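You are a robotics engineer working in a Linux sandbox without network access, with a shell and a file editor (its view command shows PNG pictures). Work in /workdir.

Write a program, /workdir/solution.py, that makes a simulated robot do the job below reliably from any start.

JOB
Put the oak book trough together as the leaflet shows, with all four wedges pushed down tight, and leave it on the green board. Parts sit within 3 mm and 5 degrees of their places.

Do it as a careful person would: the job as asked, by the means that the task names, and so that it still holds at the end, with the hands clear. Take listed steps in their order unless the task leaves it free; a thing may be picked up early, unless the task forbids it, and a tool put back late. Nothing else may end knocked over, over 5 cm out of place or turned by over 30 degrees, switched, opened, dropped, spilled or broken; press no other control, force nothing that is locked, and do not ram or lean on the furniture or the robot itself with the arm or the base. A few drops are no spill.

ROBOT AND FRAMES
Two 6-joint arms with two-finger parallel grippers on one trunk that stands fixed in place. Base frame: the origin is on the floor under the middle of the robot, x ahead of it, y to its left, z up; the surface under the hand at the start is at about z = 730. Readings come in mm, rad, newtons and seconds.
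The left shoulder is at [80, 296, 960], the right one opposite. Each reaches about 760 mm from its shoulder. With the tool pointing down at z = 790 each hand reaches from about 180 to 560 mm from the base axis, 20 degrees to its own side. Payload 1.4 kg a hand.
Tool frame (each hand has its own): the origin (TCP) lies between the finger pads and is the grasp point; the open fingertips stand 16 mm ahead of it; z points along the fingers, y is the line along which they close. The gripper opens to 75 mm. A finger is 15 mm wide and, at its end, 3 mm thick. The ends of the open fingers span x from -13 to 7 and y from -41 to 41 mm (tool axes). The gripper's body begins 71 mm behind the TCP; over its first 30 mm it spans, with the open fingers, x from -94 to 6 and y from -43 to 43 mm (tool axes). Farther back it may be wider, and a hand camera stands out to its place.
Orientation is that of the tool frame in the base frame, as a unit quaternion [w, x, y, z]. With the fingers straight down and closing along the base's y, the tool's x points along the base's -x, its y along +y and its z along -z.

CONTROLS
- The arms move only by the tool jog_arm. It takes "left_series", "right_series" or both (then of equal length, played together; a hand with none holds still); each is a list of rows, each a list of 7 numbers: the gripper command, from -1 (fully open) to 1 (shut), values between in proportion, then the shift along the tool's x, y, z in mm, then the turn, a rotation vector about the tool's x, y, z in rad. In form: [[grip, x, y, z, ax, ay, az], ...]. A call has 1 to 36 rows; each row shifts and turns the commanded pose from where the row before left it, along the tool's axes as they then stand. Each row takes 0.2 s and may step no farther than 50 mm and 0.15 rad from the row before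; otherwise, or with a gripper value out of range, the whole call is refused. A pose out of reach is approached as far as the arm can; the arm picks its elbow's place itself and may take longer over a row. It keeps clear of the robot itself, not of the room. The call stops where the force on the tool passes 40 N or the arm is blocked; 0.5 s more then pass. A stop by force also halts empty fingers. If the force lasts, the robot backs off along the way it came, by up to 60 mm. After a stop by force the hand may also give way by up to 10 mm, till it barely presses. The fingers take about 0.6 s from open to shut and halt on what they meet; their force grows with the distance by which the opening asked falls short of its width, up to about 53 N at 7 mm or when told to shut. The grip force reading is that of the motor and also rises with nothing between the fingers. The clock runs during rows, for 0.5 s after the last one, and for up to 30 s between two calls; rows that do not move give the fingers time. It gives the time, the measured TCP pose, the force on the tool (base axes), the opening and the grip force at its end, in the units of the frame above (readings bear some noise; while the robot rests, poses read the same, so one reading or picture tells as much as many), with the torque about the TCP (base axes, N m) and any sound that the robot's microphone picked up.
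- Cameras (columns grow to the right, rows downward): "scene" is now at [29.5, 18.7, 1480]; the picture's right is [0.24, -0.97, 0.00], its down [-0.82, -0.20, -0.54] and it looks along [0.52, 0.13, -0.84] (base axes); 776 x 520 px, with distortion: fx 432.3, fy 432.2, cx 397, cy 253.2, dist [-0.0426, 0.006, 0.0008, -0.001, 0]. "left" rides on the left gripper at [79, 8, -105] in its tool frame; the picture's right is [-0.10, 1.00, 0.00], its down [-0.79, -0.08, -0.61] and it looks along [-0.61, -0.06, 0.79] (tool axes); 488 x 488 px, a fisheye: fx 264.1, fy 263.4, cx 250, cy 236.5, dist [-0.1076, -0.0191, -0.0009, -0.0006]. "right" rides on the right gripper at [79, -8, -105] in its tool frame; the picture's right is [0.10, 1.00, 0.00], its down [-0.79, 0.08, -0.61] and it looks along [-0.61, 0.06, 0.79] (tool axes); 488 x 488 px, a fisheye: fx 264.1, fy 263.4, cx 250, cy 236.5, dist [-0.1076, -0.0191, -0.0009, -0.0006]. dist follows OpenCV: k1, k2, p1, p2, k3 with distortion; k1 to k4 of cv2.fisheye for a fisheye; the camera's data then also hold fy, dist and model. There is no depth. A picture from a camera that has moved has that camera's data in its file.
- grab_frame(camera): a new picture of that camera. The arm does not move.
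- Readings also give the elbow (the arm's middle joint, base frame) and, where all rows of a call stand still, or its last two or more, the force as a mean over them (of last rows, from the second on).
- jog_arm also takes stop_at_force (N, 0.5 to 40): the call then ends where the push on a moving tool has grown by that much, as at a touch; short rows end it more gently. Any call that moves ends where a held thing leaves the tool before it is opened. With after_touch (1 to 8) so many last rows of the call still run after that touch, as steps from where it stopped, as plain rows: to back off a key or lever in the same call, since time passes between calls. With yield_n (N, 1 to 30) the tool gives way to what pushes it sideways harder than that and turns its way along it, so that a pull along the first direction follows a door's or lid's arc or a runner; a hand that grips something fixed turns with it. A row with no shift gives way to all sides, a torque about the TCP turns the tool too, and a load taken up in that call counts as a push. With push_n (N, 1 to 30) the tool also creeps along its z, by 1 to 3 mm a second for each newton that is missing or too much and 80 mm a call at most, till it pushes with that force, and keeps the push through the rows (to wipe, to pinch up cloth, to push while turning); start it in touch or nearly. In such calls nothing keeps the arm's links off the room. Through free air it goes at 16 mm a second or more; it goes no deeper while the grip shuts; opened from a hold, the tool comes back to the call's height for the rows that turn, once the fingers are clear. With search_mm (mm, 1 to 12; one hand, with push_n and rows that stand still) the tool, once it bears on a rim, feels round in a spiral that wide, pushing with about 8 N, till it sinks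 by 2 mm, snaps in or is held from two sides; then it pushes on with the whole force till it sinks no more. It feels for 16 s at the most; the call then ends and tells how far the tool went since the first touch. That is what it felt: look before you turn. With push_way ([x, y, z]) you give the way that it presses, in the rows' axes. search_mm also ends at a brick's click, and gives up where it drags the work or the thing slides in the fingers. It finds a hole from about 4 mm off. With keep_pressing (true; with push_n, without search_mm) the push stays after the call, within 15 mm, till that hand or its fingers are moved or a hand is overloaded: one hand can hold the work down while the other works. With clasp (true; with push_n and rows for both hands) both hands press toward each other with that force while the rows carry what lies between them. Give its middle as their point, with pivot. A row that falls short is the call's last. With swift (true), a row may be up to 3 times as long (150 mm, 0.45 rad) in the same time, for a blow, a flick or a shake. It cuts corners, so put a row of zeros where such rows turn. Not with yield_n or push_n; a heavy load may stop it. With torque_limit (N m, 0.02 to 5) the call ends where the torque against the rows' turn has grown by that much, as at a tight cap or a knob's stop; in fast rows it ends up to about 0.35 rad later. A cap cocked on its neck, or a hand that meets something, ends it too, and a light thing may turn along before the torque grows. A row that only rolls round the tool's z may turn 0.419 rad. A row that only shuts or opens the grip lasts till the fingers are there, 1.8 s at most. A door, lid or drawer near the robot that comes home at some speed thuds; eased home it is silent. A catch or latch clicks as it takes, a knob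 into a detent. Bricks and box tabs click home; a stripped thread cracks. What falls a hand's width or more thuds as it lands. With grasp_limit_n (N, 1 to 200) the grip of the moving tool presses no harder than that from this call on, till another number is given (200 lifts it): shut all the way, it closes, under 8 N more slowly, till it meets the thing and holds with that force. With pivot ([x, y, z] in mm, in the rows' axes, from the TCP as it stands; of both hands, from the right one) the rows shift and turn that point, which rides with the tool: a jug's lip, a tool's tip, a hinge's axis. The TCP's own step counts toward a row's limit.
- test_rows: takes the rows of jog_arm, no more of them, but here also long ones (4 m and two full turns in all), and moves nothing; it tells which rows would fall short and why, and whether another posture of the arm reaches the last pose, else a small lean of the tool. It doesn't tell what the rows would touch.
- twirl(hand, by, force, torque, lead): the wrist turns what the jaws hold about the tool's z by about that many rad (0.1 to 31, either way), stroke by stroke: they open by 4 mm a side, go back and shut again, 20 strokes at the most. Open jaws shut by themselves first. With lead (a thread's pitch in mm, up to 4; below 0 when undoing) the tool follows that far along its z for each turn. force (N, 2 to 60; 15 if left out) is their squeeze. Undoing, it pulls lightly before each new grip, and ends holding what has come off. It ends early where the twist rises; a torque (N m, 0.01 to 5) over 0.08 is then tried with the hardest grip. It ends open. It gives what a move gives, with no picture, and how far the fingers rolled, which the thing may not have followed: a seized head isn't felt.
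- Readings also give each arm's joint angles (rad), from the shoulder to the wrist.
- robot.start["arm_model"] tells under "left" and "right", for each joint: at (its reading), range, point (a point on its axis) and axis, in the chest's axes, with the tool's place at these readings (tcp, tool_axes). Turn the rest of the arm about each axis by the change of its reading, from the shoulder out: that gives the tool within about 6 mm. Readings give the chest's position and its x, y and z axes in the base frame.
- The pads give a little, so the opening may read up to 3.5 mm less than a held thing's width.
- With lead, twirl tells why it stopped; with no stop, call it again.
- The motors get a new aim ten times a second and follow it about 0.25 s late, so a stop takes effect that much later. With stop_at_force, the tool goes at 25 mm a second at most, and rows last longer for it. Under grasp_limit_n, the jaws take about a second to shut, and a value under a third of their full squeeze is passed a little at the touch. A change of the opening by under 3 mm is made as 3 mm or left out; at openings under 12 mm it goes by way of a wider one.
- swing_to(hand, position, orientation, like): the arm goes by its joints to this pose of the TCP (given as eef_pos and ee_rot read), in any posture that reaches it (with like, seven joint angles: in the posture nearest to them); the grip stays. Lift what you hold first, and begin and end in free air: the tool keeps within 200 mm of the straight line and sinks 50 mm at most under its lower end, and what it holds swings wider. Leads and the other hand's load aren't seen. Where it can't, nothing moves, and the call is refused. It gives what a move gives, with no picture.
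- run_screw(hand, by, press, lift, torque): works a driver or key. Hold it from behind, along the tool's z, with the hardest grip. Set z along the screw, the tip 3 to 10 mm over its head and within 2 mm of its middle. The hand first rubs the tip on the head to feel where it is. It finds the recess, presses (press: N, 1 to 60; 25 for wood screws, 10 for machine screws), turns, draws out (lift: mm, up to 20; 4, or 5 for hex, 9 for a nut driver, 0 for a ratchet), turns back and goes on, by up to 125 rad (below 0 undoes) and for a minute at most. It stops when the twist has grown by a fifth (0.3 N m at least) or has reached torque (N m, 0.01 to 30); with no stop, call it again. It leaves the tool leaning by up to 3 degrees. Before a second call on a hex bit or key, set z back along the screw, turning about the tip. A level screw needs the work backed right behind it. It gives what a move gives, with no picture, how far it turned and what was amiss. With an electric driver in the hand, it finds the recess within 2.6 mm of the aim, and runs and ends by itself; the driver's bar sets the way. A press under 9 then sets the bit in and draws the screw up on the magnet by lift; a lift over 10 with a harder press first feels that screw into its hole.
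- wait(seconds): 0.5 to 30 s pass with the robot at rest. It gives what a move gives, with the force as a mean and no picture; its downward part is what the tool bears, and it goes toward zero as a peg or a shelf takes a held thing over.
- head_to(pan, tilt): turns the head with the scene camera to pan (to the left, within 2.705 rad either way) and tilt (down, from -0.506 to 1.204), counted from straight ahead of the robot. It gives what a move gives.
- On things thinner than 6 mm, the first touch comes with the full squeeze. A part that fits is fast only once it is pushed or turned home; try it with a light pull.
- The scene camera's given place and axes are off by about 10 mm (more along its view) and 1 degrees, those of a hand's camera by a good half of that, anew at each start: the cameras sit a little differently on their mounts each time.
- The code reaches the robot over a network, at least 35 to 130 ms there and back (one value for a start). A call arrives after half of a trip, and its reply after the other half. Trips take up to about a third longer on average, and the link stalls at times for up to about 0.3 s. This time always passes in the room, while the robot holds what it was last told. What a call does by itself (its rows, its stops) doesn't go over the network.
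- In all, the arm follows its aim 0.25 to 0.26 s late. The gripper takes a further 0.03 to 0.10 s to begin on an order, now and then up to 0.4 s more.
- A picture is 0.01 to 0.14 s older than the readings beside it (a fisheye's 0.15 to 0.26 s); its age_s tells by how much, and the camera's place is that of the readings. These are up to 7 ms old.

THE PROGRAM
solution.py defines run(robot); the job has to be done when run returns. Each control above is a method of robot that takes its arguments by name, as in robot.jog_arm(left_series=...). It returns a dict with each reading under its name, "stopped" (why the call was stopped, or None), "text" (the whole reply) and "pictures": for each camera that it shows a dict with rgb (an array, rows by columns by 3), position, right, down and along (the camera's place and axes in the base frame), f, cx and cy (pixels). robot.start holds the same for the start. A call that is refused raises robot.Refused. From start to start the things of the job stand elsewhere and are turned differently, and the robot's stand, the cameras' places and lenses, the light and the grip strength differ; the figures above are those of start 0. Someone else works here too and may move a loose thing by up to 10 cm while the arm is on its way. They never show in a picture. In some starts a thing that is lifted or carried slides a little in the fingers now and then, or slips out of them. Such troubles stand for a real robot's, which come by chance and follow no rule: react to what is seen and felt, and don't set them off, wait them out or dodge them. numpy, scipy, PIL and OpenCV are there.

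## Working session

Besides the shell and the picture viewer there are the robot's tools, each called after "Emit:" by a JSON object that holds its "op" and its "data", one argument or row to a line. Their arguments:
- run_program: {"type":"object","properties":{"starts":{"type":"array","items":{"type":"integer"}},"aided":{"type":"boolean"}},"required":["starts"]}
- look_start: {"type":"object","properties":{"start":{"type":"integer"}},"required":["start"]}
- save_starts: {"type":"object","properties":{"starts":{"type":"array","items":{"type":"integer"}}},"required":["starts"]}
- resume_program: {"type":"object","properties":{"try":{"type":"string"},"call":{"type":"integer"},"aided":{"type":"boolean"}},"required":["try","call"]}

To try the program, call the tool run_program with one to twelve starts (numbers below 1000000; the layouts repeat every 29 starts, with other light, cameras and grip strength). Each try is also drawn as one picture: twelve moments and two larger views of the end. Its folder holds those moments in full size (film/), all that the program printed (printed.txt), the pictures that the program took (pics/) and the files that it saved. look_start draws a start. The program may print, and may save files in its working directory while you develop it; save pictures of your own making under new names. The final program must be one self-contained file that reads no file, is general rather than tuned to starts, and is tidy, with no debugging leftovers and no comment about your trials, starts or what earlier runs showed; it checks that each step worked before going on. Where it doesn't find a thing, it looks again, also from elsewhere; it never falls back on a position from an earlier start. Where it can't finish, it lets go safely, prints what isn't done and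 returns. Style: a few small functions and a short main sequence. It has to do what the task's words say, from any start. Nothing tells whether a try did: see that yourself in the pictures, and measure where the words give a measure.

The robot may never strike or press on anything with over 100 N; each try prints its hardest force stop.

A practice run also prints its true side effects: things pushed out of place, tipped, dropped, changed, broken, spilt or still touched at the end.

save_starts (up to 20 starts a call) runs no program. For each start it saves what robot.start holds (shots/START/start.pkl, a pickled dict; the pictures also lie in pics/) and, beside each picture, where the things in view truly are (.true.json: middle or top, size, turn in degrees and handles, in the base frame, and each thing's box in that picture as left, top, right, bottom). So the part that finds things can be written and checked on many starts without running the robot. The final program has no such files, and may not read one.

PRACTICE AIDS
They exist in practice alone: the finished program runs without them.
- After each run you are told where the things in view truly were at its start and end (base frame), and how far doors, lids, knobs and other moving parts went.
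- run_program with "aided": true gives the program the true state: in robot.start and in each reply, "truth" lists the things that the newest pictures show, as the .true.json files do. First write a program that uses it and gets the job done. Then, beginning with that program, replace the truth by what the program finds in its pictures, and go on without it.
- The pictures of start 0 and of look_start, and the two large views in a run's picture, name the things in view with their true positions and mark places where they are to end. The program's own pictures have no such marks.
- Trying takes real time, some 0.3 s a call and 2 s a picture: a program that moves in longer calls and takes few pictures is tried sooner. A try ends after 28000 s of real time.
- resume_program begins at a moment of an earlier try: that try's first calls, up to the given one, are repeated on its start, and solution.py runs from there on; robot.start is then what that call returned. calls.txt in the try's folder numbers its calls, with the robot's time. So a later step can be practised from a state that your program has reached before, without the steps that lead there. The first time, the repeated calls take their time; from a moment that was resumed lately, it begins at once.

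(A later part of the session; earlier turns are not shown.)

```bash
cd /workdir/src; cat d_kin.py e_hand.py g_move.py
```

```text
# ---------------------------------------------------------------- the arms' geometry

SIDES = {"left": 1, "right": -1}
JOINTS = [0, 1, 3, 4, 5, 6]
LOW, HIGH = np.array([-2.58, -1.53, 0.035, -1.53, 0.035, -2.05]), np.array([3.01, 2.05, 3.05, 1.53, 3.1, 2.05])
UPPER_ARM, FOREARM, CRANK, WRIST = 264.0, np.hypot(60, 245), np.arctan2(60, 245), 74.0
WRIST_TO_TCP = np.array([44.0, 0.0, 166.3])


def tool(yaw=0.0, pitch=0.0):
    """Fingers down and closing along y; then swung forward by pitch and round by yaw (degrees)."""
    return spin(Z, yaw) @ spin(Y, 180 - pitch)


def links(side, q):
    """Poses of the elbow, the forearm's end, the wrist and the tool."""
    s = SIDES[side]
    elbow = pose((60, 300 * s, 960), -s * q[0] * Z) @ pose((20, 0, 0), q[1] * Y) @ shift(z=UPPER_ARM)
    forearm = elbow @ pose(turn=(q[2] - CRANK) * Y) @ shift(z=FOREARM)
    wrist = forearm @ pose(turn=(q[3] + CRANK) * Y) @ pose((0, 0, WRIST), s * (np.pi / 2 - q[4]) * X)
    return elbow, forearm, wrist, wrist @ pose(turn=-s * q[5] * Z) @ pose(WRIST_TO_TCP)


def joints_for(side, T):
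    """Joint angles for a tool pose, and how far they stay from the arm's limits (below 0: out of reach)."""
    s = SIDES[side]
    x, y, z = apply(T, -WRIST_TO_TCP) - (60, 300 * s, 960)
    azimuth = np.arctan2(y, x)
    R = pose(turn=-azimuth * Z)[:3, :3] @ T[:3, :3]
    pitch = np.arctan2(R[0, 2], R[2, 2]) % (2 * np.pi)
    ahead, up = np.hypot(x, y) - 20 - WRIST * np.sin(pitch), z - WRIST * np.cos(pitch)
    stretch = (ahead ** 2 + up ** 2 - UPPER_ARM ** 2 - FOREARM ** 2) / (2 * UPPER_ARM * FOREARM)
    bend = np.arccos(np.clip(stretch, -1, 1))
    shoulder = np.arctan2(ahead, up) - np.arctan2(FOREARM * np.sin(bend), UPPER_ARM + FOREARM * np.cos(bend))
    q = np.array([-s * azimuth, shoulder, bend + CRANK, pitch - shoulder - bend - CRANK,
                  np.arccos(-s * R[1, 2]), -s * np.arctan2(R[1, 0], R[1, 1])])
    return q, min((q - LOW).min(), (HIGH - q).min(), 0.98 - stretch)


# ---------------------------------------------------------------- the hands

FRICTION = np.array([7, 23, 18, 10, 14, 9]) * 1e-3
JITTER = np.array([1.2, 3, 3.5, 1.7, 1.3, 1.5]) * 1e-3
STIFFNESS = np.array([80, 80, 80, 10, 10, 10]) * 1e3
SUBSETS = [np.flatnonzero(s) for s in itertools.product((0, 1), repeat=6)][1:]


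class Trouble(Exception):
    """A step did not go as it should; `part` is one that has to be found again."""

    def __init__(self, message, part=None):
        super().__init__(message)
        self.part = part


def read_pose(reply, side):
    w, x, y, z = reply[side + "_ee_rot"]
    return pose(reply[side + "_eef_pos"], Rotation.from_quat([x, y, z, w]).as_matrix())


class Hand(Thing):
    """An arm with its gripper and camera. Its pose is the true one, as far as the pictures have shown it."""

    def __init__(self, robot, side):
        super().__init__(side + " hand", read_pose(robot.start, side))
        self.robot, self.side, self.sign = robot, side, SIDES[side]
        self.attach(None, 6, 2)
        self.other, self.seen_at = None, self.at
        self.camera = Thing(side, camera_pose(robot.start["pictures"][side]))
        self.camera.attach(self, 4.5, 0.5)
        self.fingers = {s: Thing("finger", self.T, FINGERS[s], self) for s in (1, -1)}
        self.palm = Thing("palm", self.T, PALM, self)
        self.aim, self.grip, self.burden, self.unbent = self.T, -1.0, None, None
        self.load, self.hold, self.width, self.standing, self.firm = None, None, 0.0, False, False
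        self.lead = np.array([FRICTION, FRICTION]) * 1.15
        self.bias, self.base, self.offsets = np.zeros(12), np.eye(4), np.zeros(6)
        self.doubt = np.diag(np.r_[[0.04] * 6, [12] * 3, [0.03] * 3]) ** 2
        self.update(robot.start)

    def update(self, reply):
        self.reply, self.opening = reply, reply[self.side + "_opening"]
        self.q = joints_for(self.side, read_pose(reply, self.side))[0]
        self.place(self.pose_at(self.q))
        for s, finger in self.fingers.items():
            finger.place(self.T @ shift(y=s * self.opening / 2))

    def pose_at(self, q):
        return self.base @ links(self.side, q + self.offsets)[-1]

    def joints(self, T):
        q, stretch = joints_for(self.side, inv(self.base) @ T)
        q = q - self.offsets
        return q, min(stretch, joints_for(self.side, links(self.side, q)[-1])[1])

    def jacobian(self, point, q):
        T = self.pose_at(q)
        return lever(point - T[:3, 3]) @ np.column_stack([gap(T, self.pose_at(q + 1e-4 * e)) / 1e-4 for e in np.eye(6)])

    def expect(self):
        """Before a picture: the farther the hand has gone since the last one, the less of what that showed still holds."""
        far, self.seen_at = min(norm(self.at - self.seen_at) / 100, 1), self.at
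        if not self.burden:
            self.offsets = self.offsets + (0.1 + 0.3 * far) * (self.bias[:6] - self.offsets)
        self.place(self.pose_at(self.q))
        self.attach(None, 3 + 3 * far, 1 + far)

    def learn(self, unloaded):
        """Takes in a measured pose: the arm's joint offsets and the lie of its base follow from it."""
        foot = shift(60, 300 * self.sign, 900)
        if unloaded:
            miss = gap(self.base @ links(self.side, self.q + self.bias[:6])[-1], self.T)
            H = np.hstack([self.jacobian(self.at, self.q), lever(self.at - foot[:3, 3])])
            gain = self.doubt @ H.T @ np.linalg.inv(H @ self.doubt @ H.T + np.diag([4.0] * 3 + [0.016] * 3) ** 2)
            self.bias += gain @ miss
            self.doubt -= gain @ H @ self.doubt
            self.base = moved(foot, self.bias[6:]) @ inv(foot)
        self.offsets = joints_for(self.side, inv(self.base) @ self.T)[0] - self.q

    def rows(self, aims):
        """The rows that take the arm's aim through these joint angles."""
        rows = []
        for q in aims:
            for T in between(self.aim, links(self.side, q)[-1], 42):
                step, self.aim = inv(self.aim) @ T, T
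                rows.append([self.grip, *step[:3, 3].tolist(), *rotvec(step).tolist()])
        return rows

    def relax(self):
        """Makes the arm's aim the pose where it stands."""
        self.aim = read_pose(self.reply, self.side)
        with contextlib.suppress(self.robot.Refused):
            self.update(self.robot.swing_to(hand=self.side, position=self.reply[self.side + "_eef_pos"], orientation=self.reply[self.side + "_ee_rot"]))

    def bend(self, q, forces):
        """How far the aim has to lie from joint angles q to put forces (base axes) on points that ride with the tool."""
        T = self.pose_at(q)
        J = self.jacobian(T[:3, 3], q)
        return sum(force @ (lever(apply(T @ inv(self.T), point) - T[:3, 3]) @ J)[:3] for point, force in forces) / STIFFNESS

    def droop(self, q):
        """The bend that bears the load and puts the burden on it. A load that stands on the board is only kept upright."""
        if not self.load:
            return np.zeros(6)
        forces = [(apply(p.T, p.shape.corners.mean(0)), WEIGHT[p.name] * Z) for p in self.load.family()]
        if self.standing:
            forces.append((self.load.at, -Z - sum(force for _, force in forces)))
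        if self.burden:
            forces.append((apply(self.T, self.burden[0]), self.burden[1]))
        return self.bend(q, forces)

    def sag(self, q):
        return (self.lead[0] - self.lead[1]) * 0.35 + self.droop(q)

    def aims(self, path):
        """Aims that take the arm through these joint angles, each joint led by its friction, and let it rest at the last."""
        steps = np.diff([self.q] + list(path), axis=0)
        aims = [q + self.sag(q) + 0.8 * FRICTION * np.tanh(step / 0.002) for q, step in zip(path, steps)]
        return aims + [aims[-1], path[-1] + self.sag(path[-1])]

    def follow(self, path):
        play({self: self.aims(path)})

    def glide(self, T, step=12):
        glide({self: T}, step)

    def nudge(self, T, point, weights):
        """One short pulse toward a nearby pose, on the joints that do it most surely. Gives whether it moved any."""
        J = weights @ self.jacobian(point, self.q)
        miss = weights @ lever(point - self.at) @ gap(self.T, T)
        doubt = 0.1 * np.sum(J ** 2, axis=0)
        options = [(miss @ miss, np.zeros(6))]
        for some in SUBSETS:
            step, part = np.zeros(6), J[:, some]
            step[some] = np.linalg.solve(part.T @ part + np.diag(doubt[some]), part.T @ miss)
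            options.append((np.sum((J @ step - miss) ** 2) + doubt @ step ** 2 + np.sum((part * JITTER[some]) ** 2), step))
        step = min(options, key=lambda o: o[0])[1] * 1.1
        if not step.any():
            return False
        way, before = np.sign(step), self.q
        used = ((way < 0).astype(int), np.arange(6))
        pulse = self.droop(before) + way * self.lead[used] + step + step.clip(-0.008, 0.008)
        play({self: [before + np.where(way == 0, self.sag(before), pulse), before + step + self.sag(before)]})
        went = self.q - before
        short = 0.7 * (np.abs(step) - went * way)
        self.lead[used] += np.abs(way) * np.where(went * way < 0.001, np.maximum(short, 0.002), short).clip(-0.008, 0.008)
        crept = (way == 0) * (went - went.clip(-0.003, 0.003))
        self.lead = (self.lead + np.outer((-1, 1), crept.clip(-0.008, 0.008))).clip(0.3 * FRICTION, 2.5 * FRICTION)
        return True

    def settle(self, T, within, point=None, axes=np.eye(3), tries=8):
        """Nudges till a point that rides with the tool is where pose T has it, within so many mm along the axes and degrees about them."""
        tip = apply(inv(self.T), self.at if point is None else point)
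        weights = np.kron(np.diag([1, np.degrees(1)]), axes.T) / np.reshape(within, (-1, 1))
        for _ in range(tries):
            point = apply(self.T, tip)
            if norm(weights @ lever(point - self.at) @ gap(self.T, T)) < 1 or not self.nudge(T, point, weights):
                break

    def set_opening(self, mm):
        self.grip = float(np.clip(1 - mm / 37.5, -1, 1))
        send({self: [[self.grip, 0, 0, 0, 0, 0, 0]] * 3})

    def balls(self, T, opening):
        """Centres and radii of balls that stand for the gripper, camera, wrist and forearm at a tool pose."""
        elbow, forearm, wrist, _ = (self.base @ P for P in links(self.side, joints_for(self.side, inv(self.base) @ T)[0]))
        camera = apply(inv(self.T) @ self.camera.T, -20 * Z)
        fingers = FINGER_POINTS + [0, opening / 2, 0]
        half = max(43, opening / 2 + 22) - 12
        palm = box(np.linspace(-85, -5, 5), np.linspace(-half, half, 5), (-76, -90))
        groups = [(apply(T, np.vstack([fingers, fingers * [1, -1, 1]])), 0), (apply(T, palm), 13),
                  (apply(T, box([-44], [0], (-115, -140))), 32), (apply(T, [camera]), 19),
                  (apply(T, np.linspace(camera, (-15, 0, -121), 6)), 6), ([wrist[:3, 3]], 44),
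                  (np.linspace(forearm[:3, 3], elbow[:3, 3], 6), 42)]
        return np.vstack([g for g, _ in groups]), np.concatenate([np.full(len(g), r) for g, r in groups])


def send(series):
    """Sends each hand its rows. Both hands are read afterwards, since one may have pushed the other."""
    hand = next(iter(series))
    reply = hand.robot.jog_arm(**{h.side + "_series": rows for h, rows in series.items()})
    hand.update(reply)
    hand.other.update(reply)
    return reply


def play(aims):
    """Takes the aims of one hand or both through joint angles, one every 0.2 s."""
    series = {hand: hand.rows(path) for hand, path in aims.items()}
    count = max(map(len, series.values()))
    for k in range(0, count, 36):
        reply = send({hand: (rows + [[hand.grip, 0, 0, 0, 0, 0, 0]] * (count - len(rows)))[k:k + 36] for hand, rows in series.items()})
        if reply["stopped"] or "out of reach" in reply["text"]:
            for hand in aims:
                hand.relax()
            raise Trouble(f"the arm was stopped: {reply['stopped'] or 'out of reach'}")


def glide(goals, step):
    """Takes one hand or both straight to their goals, so many mm a row."""
    play({hand: hand.aims([hand.joints(P)[0] for P in between(hand.T, T, step)]) for hand, T in goals.items()})


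def brace(hands, point, force):
    """From their next move on, the first hand puts a force (base axes) on a point and the second holds against it."""
    for hand, sign in zip(hands, (1, -1)):
        hand.unbent = hand.unbent if hand.burden else hand.offsets
        hand.burden = apply(inv(hand.T), point), sign * force


def let_up(hands):
    """The hands that are braced stop pressing together, and stay where they are."""
    goals = {hand: hand.T for hand in hands if hand.burden}
    for hand in goals:
        hand.burden, hand.offsets = None, hand.unbent
    if goals:
        glide(goals, 12)


def push(hands, point, force, sway=0.0):
    """The first hand bears on a point with a force for a moment, by bending its soft joints, and the second holds against it.

    With sway, a side force circles round the force's line and grows to so many newtons."""
    def aim(hand, force):
        bend = hand.bend(hand.q, [(point, force)])
        return hand.q + hand.sag(hand.q) + bend + FRICTION * np.tanh(bend / FRICTION)
    way = force / norm(force)
    side = np.cross(way, X) / norm(np.cross(way, X))
    circles = [force + sway * (k + 6) / 23 * apply(spin(way, 60 * k), side) for k in range(18 * bool(sway))]
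    for forces in ([force * k / 4 for k in range(1, 5)] + circles + [force] * 2, [force * 0.6, force * 0.3, 0 * force, 0 * force]):
        play({hand: [aim(hand, sign * f) for f in forces] for hand, sign in zip(hands, (1, -1))})


# ---------------------------------------------------------------- moving about

# Room that is left to the leaflet behind the board and to other things beside it, in the board's axes.
SURROUNDS = Shape([box((190, 600), (-900, 900), (0, 280)), box((100, 600), (-900, -515), (0, 220))], pitch=50)
# The robot's trunk and shoulders, which it will not take its hands near.
TRUNK = Shape([box((-200, 172), (-412, 412), (600, 868))] + [box((-20, 140), (y - 70, y + 70), (600, 985)) for y in (300, -300)], pitch=50)
DETOURS = sorted(box((0, -50, -120), (0, 45, 110), (0, 30, 70, 120, 190)), key=norm)


def clearance(bench, hand, T, opening=None, skip=(), alone=False):
    """The smallest gap (mm) between anything else and the hand with what it carries, at tool pose T."""
    centres, radii = hand.balls(T, hand.opening if opening is None else opening)
    as_read = links(hand.side, joints_for(hand.side, inv(hand.base) @ T)[0] - hand.offsets)[-1]
    gaps = [(TRUNK.distance(apply(as_read @ inv(T), centres)) - radii).min() - 3]
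    parts = [p for p in bench.parts if p not in skip]
    gaps.append((centres[:, 2] - np.where(radii > 0, radii, -12)).min() - BOARD_Z)
    carried = [p for p in parts if p in hand.family()]
    for part in carried:
        points = apply(T @ inv(hand.T) @ part.T, part.shape.points[::7])
        centres, radii = np.vstack([centres, points]), np.r_[radii, 0.025 * norm(points - T[:3, 3], axis=1)]
        gaps.append(points[:, 2].min() + 12 - BOARD_Z)
    gaps.append((SURROUNDS.distance(apply(inv(bench.board.T), centres)) - radii).min())
    gaps += [(p.shape.distance(apply(inv(p.T), centres)) - radii).min() for p in parts if p not in carried]
    if not alone:
        theirs, their_radii = hand.other.balls(hand.other.T, hand.other.opening)
        gaps.append((cdist(centres, theirs) - radii[:, None] - their_radii).min() - 5)
    return min(gaps)


def ease(bench, hand, poses, opening=None, skip=()):
    """Ratings of the hand's reach and room at these poses: 1 or more is ample, below 0 it cannot be there."""
    yield from (hand.joints(T)[1] / 0.25 for T in poses)
    yield from (clearance(bench, hand, T, opening, skip, True) / 10 for T in poses)


def choose(options, ratings):
    """The first of the options whose ratings are all ample, else the one whose worst is best; and that rating."""
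    best = None, -np.inf
    for option in options:
        worst = 1
        for rating in ratings(option):
            worst = min(worst, rating)
            if worst < best[1] + 0.05:
                break
        else:
            best = option, worst
            if worst > 0.95:
                break
    return best


def detours(hand, T):
    """Joint angles at pose T and round it: nearer to the robot, out to the hand's own side and higher up."""
    around = [hand.joints(pose(offset * (1, hand.sign, 1)) @ T)[0] for offset in DETOURS]
    return around[:1] + [q.clip(LOW + (0.1, 0.1, 0.62, 0.1, 0.1, 0.1), HIGH - 0.1) for q in around[1:]]


def leg(hand, start, end):
    """Joint angles from one posture to another, a row's step apart."""
    change = gap(hand.pose_at(start), hand.pose_at(end))
    count = int(max(norm(change[:3]) / 25, norm(change[3:]) / 0.11, np.abs(end - start).max() / 0.1) + 0.99)
    return list(np.linspace(start, end, count + 1)[1:])


def travel(bench, hand, goal):
    """Takes the hand to a pose by the shortest way that is free."""
    ends = [(P[:3, 3], clearance(bench, hand, P)) for P in (hand.T, goal)]
    if hand.joints(goal)[1] < 0 or ends[1][1] < -12:
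        raise Trouble(f"the {hand.name} cannot reach its place")
    least = min(5, *(room for _, room in ends)) - 3
    stops = detours(hand, hand.T) + detours(hand, goal)
    places, last = np.array([hand.pose_at(q)[:3, 3] for q in stops]), len(DETOURS)

    def rate(i, j):
        path = [stops[i]] + leg(hand, stops[i], stops[j])
        halves = [q for a, b in zip(path, path[1:]) for q in ((a + b) / 2, b)]
        for P in map(hand.pose_at, halves[2::5] + halves):
            wanted = min(20, *(room + 0.3 * norm(P[:3, 3] - at) - 2 for at, room in ends))
            yield (clearance(bench, hand, P) - least) / (wanted - least)
    worst = functools.cache(lambda i, j: min(rate(i, j), default=1))
    routes = sorted(([0, i, last + j, last] for i in range(last) for j in range(last)), key=lambda r: norm(np.diff(places[r], axis=0), axis=1).sum())
    route, rating = choose(routes, lambda r: itertools.chain([worst(*r[:2]), worst(*r[2:])], rate(*r[1:3])))
    if rating < 0:
        raise Trouble(f"the {hand.name} has no free way")
    hand.follow([q for i, j in zip(route, route[1:]) for q in leg(hand, stops[i], stops[j])] or [hand.q])


def make_way(bench, hand, goal):
    """Moves the hand aside where the other hand, with its load, would come too near it at that goal."""
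    other, now = hand.other, hand.other.T

    def ratings(q):
        for T in (goal, now):
            other.place(T)
            room = clearance(bench, hand, hand.pose_at(q))
            other.place(now)
            yield room / 20
    if min(ratings(hand.q)) < 1:
        travel(bench, hand, hand.pose_at(choose(detours(hand, hand.T), ratings)[0]))


def park(bench, hand):
    travel(bench, hand, shift(290, 440 * hand.sign, 1000) @ tool(-45 * hand.sign, 25))


def viewpoints(bench):
    """Pictures of the board: from the head, then from each empty hand held over it."""
    yield bench.view(bench.head.camera)
    for y, hand in itertools.product((200, 0), bench.hands):
        if not hand.load:
            places = [bench.board.T @ shift(x, hand.sign * (y - nearer), 190) @ tool(0, -10) for nearer in (0, 70, -70, -140, 140) for x in (0, -60, -120)]
            place, rating = choose(places, lambda T: ease(bench, hand, [T]))
            if rating > 0.3:
                travel(bench, hand, place)
                bench.look(hand)
                yield bench.views[0]
                park(bench, hand)


def find_again(bench):
    """Finds the lost parts, and any others that are not where they were thought to be."""
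    for view in viewpoints(bench):
        bench.relink()
        loose = sorted((p for p in bench.parts if p.lineage()[-1] in bench.parts), key=lambda p: len(p.lineage()))
        fit([view], loose, {p: p.freedom(2) for p in loose}, bench.blockers() + [p for p in bench.parts if p not in loose], FINE[2:])
        doubted = [p for p in loose if p in bench.lost or (p.found < 0.75 and p.in_view > 25 and not view.fisheye)]
        for part in doubted:
            part.found = 0
        bench.lost = [p for p in doubted if not search(bench, view, p)]
        if not bench.lost:
            return rejoin(bench)
    raise Trouble(f"the {bench.lost[0].name} was not found")


def survey(bench):
    """Finds the board, the parts and the hands."""
    for hand in bench.hands:
        hand.glide(shift(z=1000 - hand.at[2]) @ hand.T, 25)
        bench.board.place(shift(450, 50, BOARD_Z))
        park(bench, hand)
    for pan, tilt in ((None, None), (0, 1.0), (0.4, 1.0), (-0.4, 1.0)):
        if tilt:
            bench.robot.head_to(pan=pan, tilt=tilt)
            bench.head.place(camera_pose(bench.robot.grab_frame(camera="scene")["pictures"]["scene"]))
        view = bench.view(bench.head.camera)
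        if find_board(bench, view):
            break
    else:
        raise Trouble("the green board was not found")
    bench.lost = [p for p in (*bench.bars, *bench.ends, bench.block) if not search(bench, view, p)]
    things = [bench.board] + bench.parts
    fit([view], things, {t: t.freedom(2) for t in things} | {bench.head: bench.head.freedom(20)}, bench.blockers(), FINE[2:])
    for hand in bench.hands:
        for yaw in (45, 25, 60):
            if locate_hand(bench, hand):
                break
            travel(bench, hand, shift(310, 380 * hand.sign, 980) @ tool(-yaw * hand.sign, 10))
        else:
            raise Trouble(f"the {hand.name}'s camera does not make out the board")
    if bench.lost:
        find_again(bench)
    bench.ends.sort(key=lambda end: -end.at[1])
```

```bash
cd /workdir/src; cat h_grip.py i_join.py
```

```text
# ---------------------------------------------------------------- taking, carrying and letting go

# Each part's width between fingers that close along its x, y or z, and the room left on either side as they come and go.
WIDTHS = {"shelf": (58, 0, 18), "rail": (18, 0, 44), "end": (0, 18, 0), "block": (0, 44, 0), "wedge": (7.6, 12.3, WEDGE_LENGTH)}
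ROOM = {"shelf": 8.5, "rail": 11, "end": 14, "block": 12, "wedge": 7}
# An upright wedge is held low down to hand it over, and by its head to drive it on the left (1) or right (-1).
LOW_GRASP = shift(0, -7, 42.5) @ tool(-90, -45)
HEAD_GRASP = {side: shift(0, 11 * side, 66) @ tool(-90 * side, 45) for side in (1, -1)}


def width_at(part, grasp):
    return WIDTHS[part.name][np.abs(grasp[:3, 1]).argmax()]


def opening_for(part, grasp):
    return width_at(part, grasp) + 2 * ROOM[part.name]


def grasps(hand, part):
    """Tool poses, in the part's axes, in which the hand can hold it as it lies."""
    up = part.T[2, :3]
    if part.name == "end":
        return [shift(-18, 0, 98) @ tool(0, pitch) for pitch in (35, 20, 50)] * bool(up[2] > 0.7)
    if part.name == "block":
        return [shift(-55, 0, 24) @ tool(0, pitch) for pitch in (30, 15, 45)]
    if part.name == "wedge":
        return [spin(Z, turn) @ LOW_GRASP for turn in (0, 180)] if up[2] > 0.7 else pinches(part, 22, (0, 180), (0, 20, -20))
    places = {"left": (0, -25), "right": (-25, -50)}[hand.side]
    return [spin(Y, 0 if up[2] > 0.7 else -90) @ shift(0, y, 9) @ tool(-90 * hand.sign, pitch) for y in places for pitch in (28, 40, 15)]


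def pinches(wedge, along, yaws, pitches):
    """Grasps with the fingertips on a wedge that lies flat, so far from its tip; at yaw 0 they close across it."""
    up = wedge.T[2, :3]
    across = np.cross(up, Z) / norm(np.cross(up, Z))
    lying = pose((0, 0, along), np.column_stack([np.cross(across, up), across, up]))
    return [lying @ shift(z=abs(pitch) / 9) @ tool(yaw, pitch) @ shift(z=-12.5) for pitch in pitches for yaw in yaws]


def rough_grasps(hand, part):
    """Grasps that will do to move a part elsewhere."""
    if part.name != "wedge":
        return grasps(hand, part)
    if part.T[2, 2] > 0.7:
        return [shift(z=50) @ tool(yaw, pitch) for pitch in (0, 30, -30, 55, -55) for yaw in (0, 90, 180, 270)]
    return [g for along, yaws in ((32, (0, 180, 90, 270)), (12, (0, 180)), (52, (0, 180))) for g in pinches(part, along, yaws, (0, 25, -25, 42, -42))]


def backed(part, T, mm):
    """Tool pose T, drawn back from a part. From a bar it goes straight up, which keeps the camera off an end that stands by."""
    return shift(z=mm) @ T if part.name in BODY else T @ shift(z=-mm)


def best_grasp(bench, hand, part, T, options=None):
    """The easiest grasp on the part, were it at pose T, and its rating."""
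    def ratings(grasp):
        return ease(bench, hand, [backed(part, T @ grasp, mm) for mm in (0, 30, 65)], opening_for(part, grasp), part.family())
    return choose(options or grasps(hand, part), ratings)


def off_by(hand, T):
    miss = gap(hand.T, T)
    return norm(np.r_[miss[:3], 50 * miss[3:]])


def gauge(bench, wedge):
    """Finds in the last picture how deep a wedge sits in its slot. Mainly its two ends show that, so each depth is tried."""
    bar, seat = bench.joints[wedge]
    others = [p for p in bench.parts if p is not wedge] + bench.blockers()

    def hits_less_misses(T):
        wedge.place(T)
        fit(bench.views, [wedge], {wedge: wedge.freedom()}, others, FINE[-2:])
        return (2 * wedge.found - 1) * wedge.in_view
    hits_less_misses(max((bar.T @ slot_of(bar.name, np.sign(seat[1, 3]), depth) for depth in np.arange(TIGHT + 1, 8, -1.5)), key=hits_less_misses))


def come_near(bench, hand, part, grasp):
    """Brings the open hand in front of its grasp on a part, and makes sure of the part from there.

    From afar a hand arrives a good way off, most of all the first time, and a loose part may have been moved.
    So the hand first stops where it has room for both."""
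    before, front, room = part.T, inv(part.T) @ backed(part, part.T @ grasp, 65), 14 if hand.width else 40
    top = 0 if part.parent else corners_of(bench, part, part.T)[:, 2].max() + 16
    first, _ = choose(detours(hand, part.T @ front), lambda q: np.divide([hand.pose_at(q)[2, 3] - top, clearance(bench, hand, hand.pose_at(q))], room))
    for k in range(4):
        travel(bench, hand, part.T @ front if k else hand.pose_at(first))
        hand.set_opening(opening_for(part, grasp))
        bench.look(hand)
        if part in bench.wedges and bench.host(part) in bench.bars:
            gauge(bench, part)
        elif part.found < 0.75 and not part.parent:
            search(bench, bench.views[0], part)
        if norm(gap(before, part.T)[3:]) > 0.6:
            raise Trouble(f"the {part.name} lies otherwise than it did")
        if part.found > 0.5 and off_by(hand, part.T @ front) < 22:
            return
    raise Trouble(f"the {part.name} is not where it was", part)


def take(bench, hand, part, grasp):
    """Closes the hand on a part; `grasp` is the tool's pose in the part's axes."""
    come_near(bench, hand, part, grasp)
    within = 1 if part.name == "wedge" else 1.6
    for back in (25, 0, 0, 0):
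        goal, seen_at = backed(part, part.T @ grasp, back), part.at
        if off_by(hand, goal) < 1.5 * within:
            break
        if off_by(hand, goal) > 12:
            hand.glide(backed(part, goal, 4), 12 if back else 6)
        hand.settle(goal, 3 if back else within)
        bench.look(hand)
        if norm(part.at - seen_at) > 12 or (part.found < 0.5 and (back or part not in bench.wedges)):
            raise Trouble(f"the {part.name} has moved", part)
    hand.set_opening(0)
    hand.width = width_at(part, grasp)
    if abs(hand.opening + 1 - hand.width) > 3:
        raise Trouble(f"the {hand.name} missed the {part.name}", part)
    hand.load, hand.hold, hand.standing, hand.firm, part.handled = part, apply(inv(part.T), hand.at), True, False, True
    bench.relink()


def carry_to(hand, T):
    """The tool pose that brings the hand's load to pose T."""
    return T @ inv(hand.load.T) @ hand.T


def has_dropped(hand):
    return hand.load and hand.opening < hand.width - 4.5


def check_hold(hand):
    """Makes sure that the hand still has its load. A hold that has gone bad is told once: it still serves to put the load down."""
    part = hand.load
    if has_dropped(hand):
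        raise Trouble(f"the {hand.name} has lost the {part.name}", part)
    if hand.hold is None or hand.firm:
        return
    if share_found(part.family())[0] < 0.4 or (part.name == "end" and norm(apply(part.T, hand.hold) - hand.at) > 14):
        hand.hold = None
        raise Trouble(f"the {part.name} has slid in the {hand.name}", part)


def lift(bench, hand, mm):
    hand.standing = False
    hand.glide(shift(z=mm) @ hand.T, 8)
    bench.look(hand)
    check_hold(hand)


def release(bench, hand):
    """Opens the hand and draws it back."""
    part, hand.load = hand.load, None
    hand.follow([hand.q])
    hand.set_opening(hand.width + 2 * ROOM[part.name])
    bench.relink()
    hand.glide(backed(part, hand.T, 45))
    bench.look(hand)


def corners_of(bench, part, T):
    """The corners of a part and of what hangs on it, were it at pose T."""
    return np.vstack([apply(T @ inv(part.T) @ p.T, p.shape.corners) for p in part.family() if p in bench.parts])


def resting(bench, part, T):
    """Pose T, tipped about its x axis till a bar that sticks out of it touches the board too."""
    if bench.shelf not in part.family()[1:] or bench.ends[1] in part.family():
        return T
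    edge = T @ shift(y=-END_HALF)
    _, y, z = apply(inv(edge), corners_of(bench, part, T)).T
    return edge @ pose(turn=X * np.min(z[y < -100] / -y[y < -100])) @ inv(edge) @ T


def on_board(bench, points):
    return (np.abs(apply(inv(bench.board.T), points)[:, :2]) < (162, 375)).all()


def spots(bench, part, yaws):
    """Places on the board for a part: where it is, then the others from the nearest on."""
    places = [bench.board.T @ shift(x, y) @ spin(Z, yaw) for x in range(-90, 91, 15) for y in range(-340, 261, 20) for yaw in yaws]
    places.sort(key=lambda T: norm(T[:2, 3] - part.at[:2]) + 3 * abs(heading(inv(flat(part.T)) @ T)))
    return [T for T in [flat(part.T)] + places if on_board(bench, corners_of(bench, part, T))]


def stand(bench, hand, T):
    """Sets the load on the board at pose T and keeps hold of it."""
    if not hand.standing or norm(hand.load.at - T[:3, 3]) > 5:
        if hand.standing:
            lift(bench, hand, 8)
        travel(bench, hand, shift(z=7) @ carry_to(hand, T))
        bench.look(hand)
        check_hold(hand)
        hand.glide(shift(z=1) @ carry_to(hand, T), 3)
        hand.standing = True
    hand.glide(carry_to(hand, T), 3)
    bench.look(hand)


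def put_down(bench, hand, T):
    stand(bench, hand, T)
    if bench.shelf in hand.load.family()[1:]:
        stand(bench, hand, resting(bench, hand.load, flat(hand.load.T)))
    release(bench, hand)


def bring_nearer(bench, mover, grasp, hand, part):
    """The mover puts a part where the hand can get at it."""
    if mover.load:
        set_aside(bench, mover)
    lie = inv(flat(part.T)) @ part.T
    take(bench, mover, part, grasp)

    def ratings(T):
        yield from ease(bench, mover, [carry_to(mover, T)], mover.opening + 17)
        yield 1.3 * best_grasp(bench, hand, part, T)[1]
    yaws = range(0, 360, 45) if part in bench.wedges else (0, -12, -24)
    put_down(bench, mover, choose([T @ lie for T in spots(bench, part, yaws)], ratings)[0])
    park(bench, mover)


def fetch(bench, hand, part):
    """Takes a part. Where the hand cannot get at it well, it is first put in a better place."""
    if hand.load is part:
        return
    if hand.load:
        set_aside(bench, hand)
    grasp, rating = best_grasp(bench, hand, part, part.T)
    if rating < 0.4 and part not in bench.joints and part is not bench.host(bench.shelf):
        ways = [(*best_grasp(bench, mover, part, part.T, rough_grasps(mover, part)), mover) for mover in (hand.other, hand)]
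        rough, better, mover = max(ways, key=lambda way: way[1])
        if better > max(rating + 0.2, -0.3):
            bring_nearer(bench, mover, rough, hand, part)
            grasp, rating = best_grasp(bench, hand, part, part.T)
    if rating < -0.3:
        raise Trouble(f"the {hand.name} cannot get at the {part.name}", part)
    take(bench, hand, part, grasp)


def set_aside(bench, hand):
    """Puts the hand's load down on the nearest free place; a wedge well away from the rest, as it may topple."""
    part, small = hand.load, hand.load in bench.wedges

    def ratings(T):
        if small:
            yield min(p.shape.distance(apply(inv(p.T), T[None, :3, 3]))[0] for p in bench.parts if p is not part) / 70
        yield from ease(bench, hand, [backed(part, carry_to(hand, T), mm) for mm in (0, 45)], hand.opening + 20)
    if not hand.standing:
        lie = min(LIES[part.name], key=lambda L: max((L @ inv(part.T) @ hand.T)[2, 2], -0.55))
        places = [resting(bench, part, T @ lie) for T in spots(bench, part, range(0, 360, 45) if small else (0, -20, 20))]
        stand(bench, hand, choose(places, ratings)[0])
    if bench.shelf in part.family()[1:]:
        stand(bench, hand, resting(bench, part, flat(part.T)))
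    release(bench, hand)


# ---------------------------------------------------------------- tenons into mortises

# How far off a nose may be as it is led in, and at first (mm, degrees).
TENON_AIM, WEDGE_AIM, ROUGH_AIM = np.array([(0.9, 1.1, 0.9, 1.8, 1.2, 1.8), (0.6, 1.2, 0.8, 2.2, 1.8, 1.8), (3, 3, 3, 1.3, 1.3, 1.3)])
# Where a nose is aimed in one attempt after the other: across the board's length and square to that (mm).
ASIDES = np.array([(0, 0), (0, 0), (-1.4, 0), (0, 1.6), (1.4, 0), (0, -1.6)])


def feed(bench, hands, target, nose, aside, slide=None):
    """Tries to lead the nose of the first hand's load into its hole while the second holds against it; gives whether it is in.

    `target(depth)` is the load's pose that many mm in. A miss along `slide` has to be taken out by force."""
    hand, part = hands[0], hands[0].load
    axis, within, eyes = (-Z, WEDGE_AIM, hands) if part in bench.wedges else (Y, TENON_AIM, (*hands, bench.head))
    off, strain, waiting = pose(aside[0] * X + aside[1] * np.cross(X, axis)), 0, within + np.r_[2 * np.abs(axis), 0, 0, 0]

    def aim(depth, within, tries):
        hand.settle(carry_to(hand, target(depth) @ off), within, apply(part.T, nose), part.T[:3, :3], tries)

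    def miss_at(depth, off):
        bench.look(*eyes)
        check_hold(hand)
        miss = misfit(part, target(depth) @ off, nose)
        if norm(miss[:3]) > 45:
            raise Trouble(f"the hole for the {part.name} is not where it was")
        return miss
    for k in range(6):
        miss = miss_at(-3, off)
        if (np.abs(miss) < waiting).all():
            break
        if norm(miss[:3]) > 12:
            hand.glide(carry_to(hand, target(-8)), 4)
        if slide is None:
            aim(-3, ROUGH_AIM, 3)
        elif k:
            strain -= 0.25 * np.clip(miss[:3] @ slide, -3, 3)
            brace(hands, apply(part.T, nose), strain * part.T[:3, :3] @ slide)
            glide({h: h.T for h in hands}, 12)
        aim(-3, 0.8 * waiting, 6)
    lead = hand.lead.copy()  # what is learnt in contact does not hold in free air
    aim(3.5, within, 5)
    hand.lead = lead
    for newtons in (2, 3.5, 5):
        push(hands, apply(part.T, nose), newtons * part.T[:3, :3] @ axis, 2.2 if part in bench.wedges else 1.5)
        miss = miss_at(0, np.eye(4))[:3]
        depth, beside = miss @ axis, np.abs(miss - axis * (miss @ axis))
        if not 0 < depth < 3.5 or (beside > 2.5 * within[:3]).any():
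            break
    let_up(hands)
    if depth > 3.5 and norm(beside) < 9:
        return True
    aim(-6, ROUGH_AIM, 3)
    return False


def tipped(T, degrees):
    """An end at pose T, tipped about the outer edge of its feet."""
    return T @ shift(y=END_HALF) @ spin(X, degrees) @ shift(y=-END_HALF)


def bring_together(bench, part):
    """With the part in the right hand and the left end in the left, takes both to where they can be joined and wedged."""
    (left, right), end = bench.hands, bench.ends[0]
    work = [p for p in bench.parts if p in end.family()]

    def held(T):
        return tipped(T, -3.5) if part.name == "end" else resting(bench, end, T)

    def approach(T):
        way = [(0, ENTRY + y) for y in (18, -54, 40, 0, -18, -36)] + [(50, ENTRY + 40), (100, ENTRY + 40)] * (part.name == "rail")
        return [carry_to(right, held(T) @ seat_of(part.name) @ shift(-x, -y)) for x, y in way]

    def ratings(T):
        yield 1 if on_board(bench, apply(T @ seat_of(part.name), part.shape.corners)) else -1
        if part.name == "end":
            for hand, kind in itertools.product(bench.hands, MORTISE):
                yield from ease(bench, hand, wedge_poses(T @ seat_of(kind), kind, hand.sign)[hand is left:], 22, work + [part])
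        else:
            yield from (max(r, 0.6) for r in ease(bench, left, wedge_poses(T @ spin(X, 6) @ seat_of(part.name), part.name, 1), 22, work + [part]))
        yield from ease(bench, right, approach(T), skip=work)
        yield from ease(bench, left, [carry_to(left, held(T))], skip=[part])
    site, rating = choose(spots(bench, end, (0, -10, 10, -20)), ratings)
    if rating < 0:
        raise Trouble(f"there is no room to put the {part.name} on")
    make_way(bench, right, carry_to(left, held(site)))
    stand(bench, left, held(site))
    travel(bench, right, approach(flat(end.T))[0])


def start_bar(bench, bar):
    """Starts the shelf's or the rail's tenon in the left end. At the touch, the shoulder's play lets it stray to the back."""
    def target(depth):
        return bench.ends[0].T @ seat_of(bar.name) @ shift(y=depth - ENTRY)
    if not any(feed(bench, bench.hands[::-1], target, (0, TIP, 0), aside - (0.7, 0)) for aside in ASIDES):
        raise Trouble(f"the {bar.name} does not enter")


def level(bench):
    """The left hand tips the left end till the bars' free tips stand a little higher than in the finished trough."""
    left, end = bench.left, bench.ends[0]
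    for _ in range(5):
        bench.look(*bench.hands, bench.head)
        low = min(apply(bar.T, (0, -TIP, 0))[2] - BOARD_Z - MORTISE[bar.name][1] for bar in bench.bars)
        if 3 < low < 16:
            return
        tilt = np.degrees(end.T[2, 1] + (low - 9) / 283)
        left.settle(carry_to(left, tipped(flat(end.T), tilt)), (2.5, 2.5, 2.5, 0.5, 0.5, 0.5), end.at, tries=4)


def start_end(bench, end):
    """Starts the right end on both tenons: held aslant, it takes up the one that hangs lower first."""
    host, asides = bench.ends[0], {bar: itertools.cycle(1.4 * ASIDES) for bar in bench.bars}

    def slanted(depth):
        lead = -10 if len(out) == 2 else np.clip(8 - depth, 0, 13)
        mouth = pose(apply(bar.T, (0, depth - TIP, 0)), host.T[:3, :3])
        return mouth @ pose(turn=np.cross(way, Y) * lead / (way @ way)) @ shift(-x, -END_HALF, -z)
    level(bench)
    for _ in range(9):
        out = [bar for bar in bench.bars if sunk(bar, end, -1) < 3]
        if not out:
            return
        bar = min(out, key=lambda b: misfit(b, host.T @ seat_of(b.name), (0, -TIP, 0))[2])
        (x, z), way = MORTISE[bar.name], seat_of(bench.bars[bar is bench.shelf].name)[:3, 3] - seat_of(bar.name)[:3, 3]
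        feed(bench, bench.hands[::-1], slanted, (x, END_HALF, z), next(asides[bar]), None if len(out) == 2 else way / norm(way))
    raise Trouble("the right end does not take up both tenons")


def shortfall(bench, part):
    """How far a bar or the right end is from its shoulders."""
    if part in bench.bars:
        return ENTRY - sunk(part, bench.ends[0], 1)
    return ENTRY - min(sunk(bar, part, -1) for bar in bench.bars)


def press_home(bench, part):
    """Both hands slide the part up to its shoulders, pressing against each other as hard as it takes."""
    (left, right), end = bench.hands, bench.ends[0]
    site, tilt = flat(end.T), np.degrees(end.T[2, 1])
    x, z = MORTISE.get(part.name, (12, 72))
    newtons, short, right.standing = 1.5, shortfall(bench, part), False
    for _ in range(14):
        wanted = max(short - 12, -3)
        T = tipped(site, tilt * max(wanted, 0) / ENTRY) if part.name == "end" else resting(bench, end, site)
        brace((right, left), apply(end.T, (x, -END_HALF, z)), newtons * T[:3, 1])
        glide({left: carry_to(left, T), right: carry_to(right, T @ seat_of(part.name) @ shift(y=-wanted))}, 4)
        bench.look(left, right)
        check_hold(right)
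        before, short = short, shortfall(bench, part)
        if short < 0.8 or (short < 3 and before - short < 0.4 and newtons > 4.5):
            break
        newtons = np.clip(newtons + np.clip((short - wanted) / 4, -1, 2), 1, 12)
    right.standing = part.name == "end"
    let_up(bench.hands)
    bench.look(left, right)


def join(bench, part):
    """Puts the shelf, the rail or the right end onto what the left hand holds by the left end."""
    (left, right), end = bench.hands, bench.ends[0]
    fetch(bench, right, part)
    if part not in bench.joints and right.standing:
        lift(bench, right, 8 if part.name == "end" else 25)
    fetch(bench, left, end)
    if part not in bench.joints:
        bring_together(bench, part)
        try:
            (start_bar if part in bench.bars else start_end)(bench, part)
        except Trouble:
            let_up(bench.hands)
            right.glide(carry_to(right, part.T @ shift(y=-30)), 5)
            raise
        bench.joints[part] = bench.seats(part)[0]
    press_home(bench, part)
    release(bench, right)
    if part.name == "end":
        bench.tight.clear()
        release(bench, left)
```

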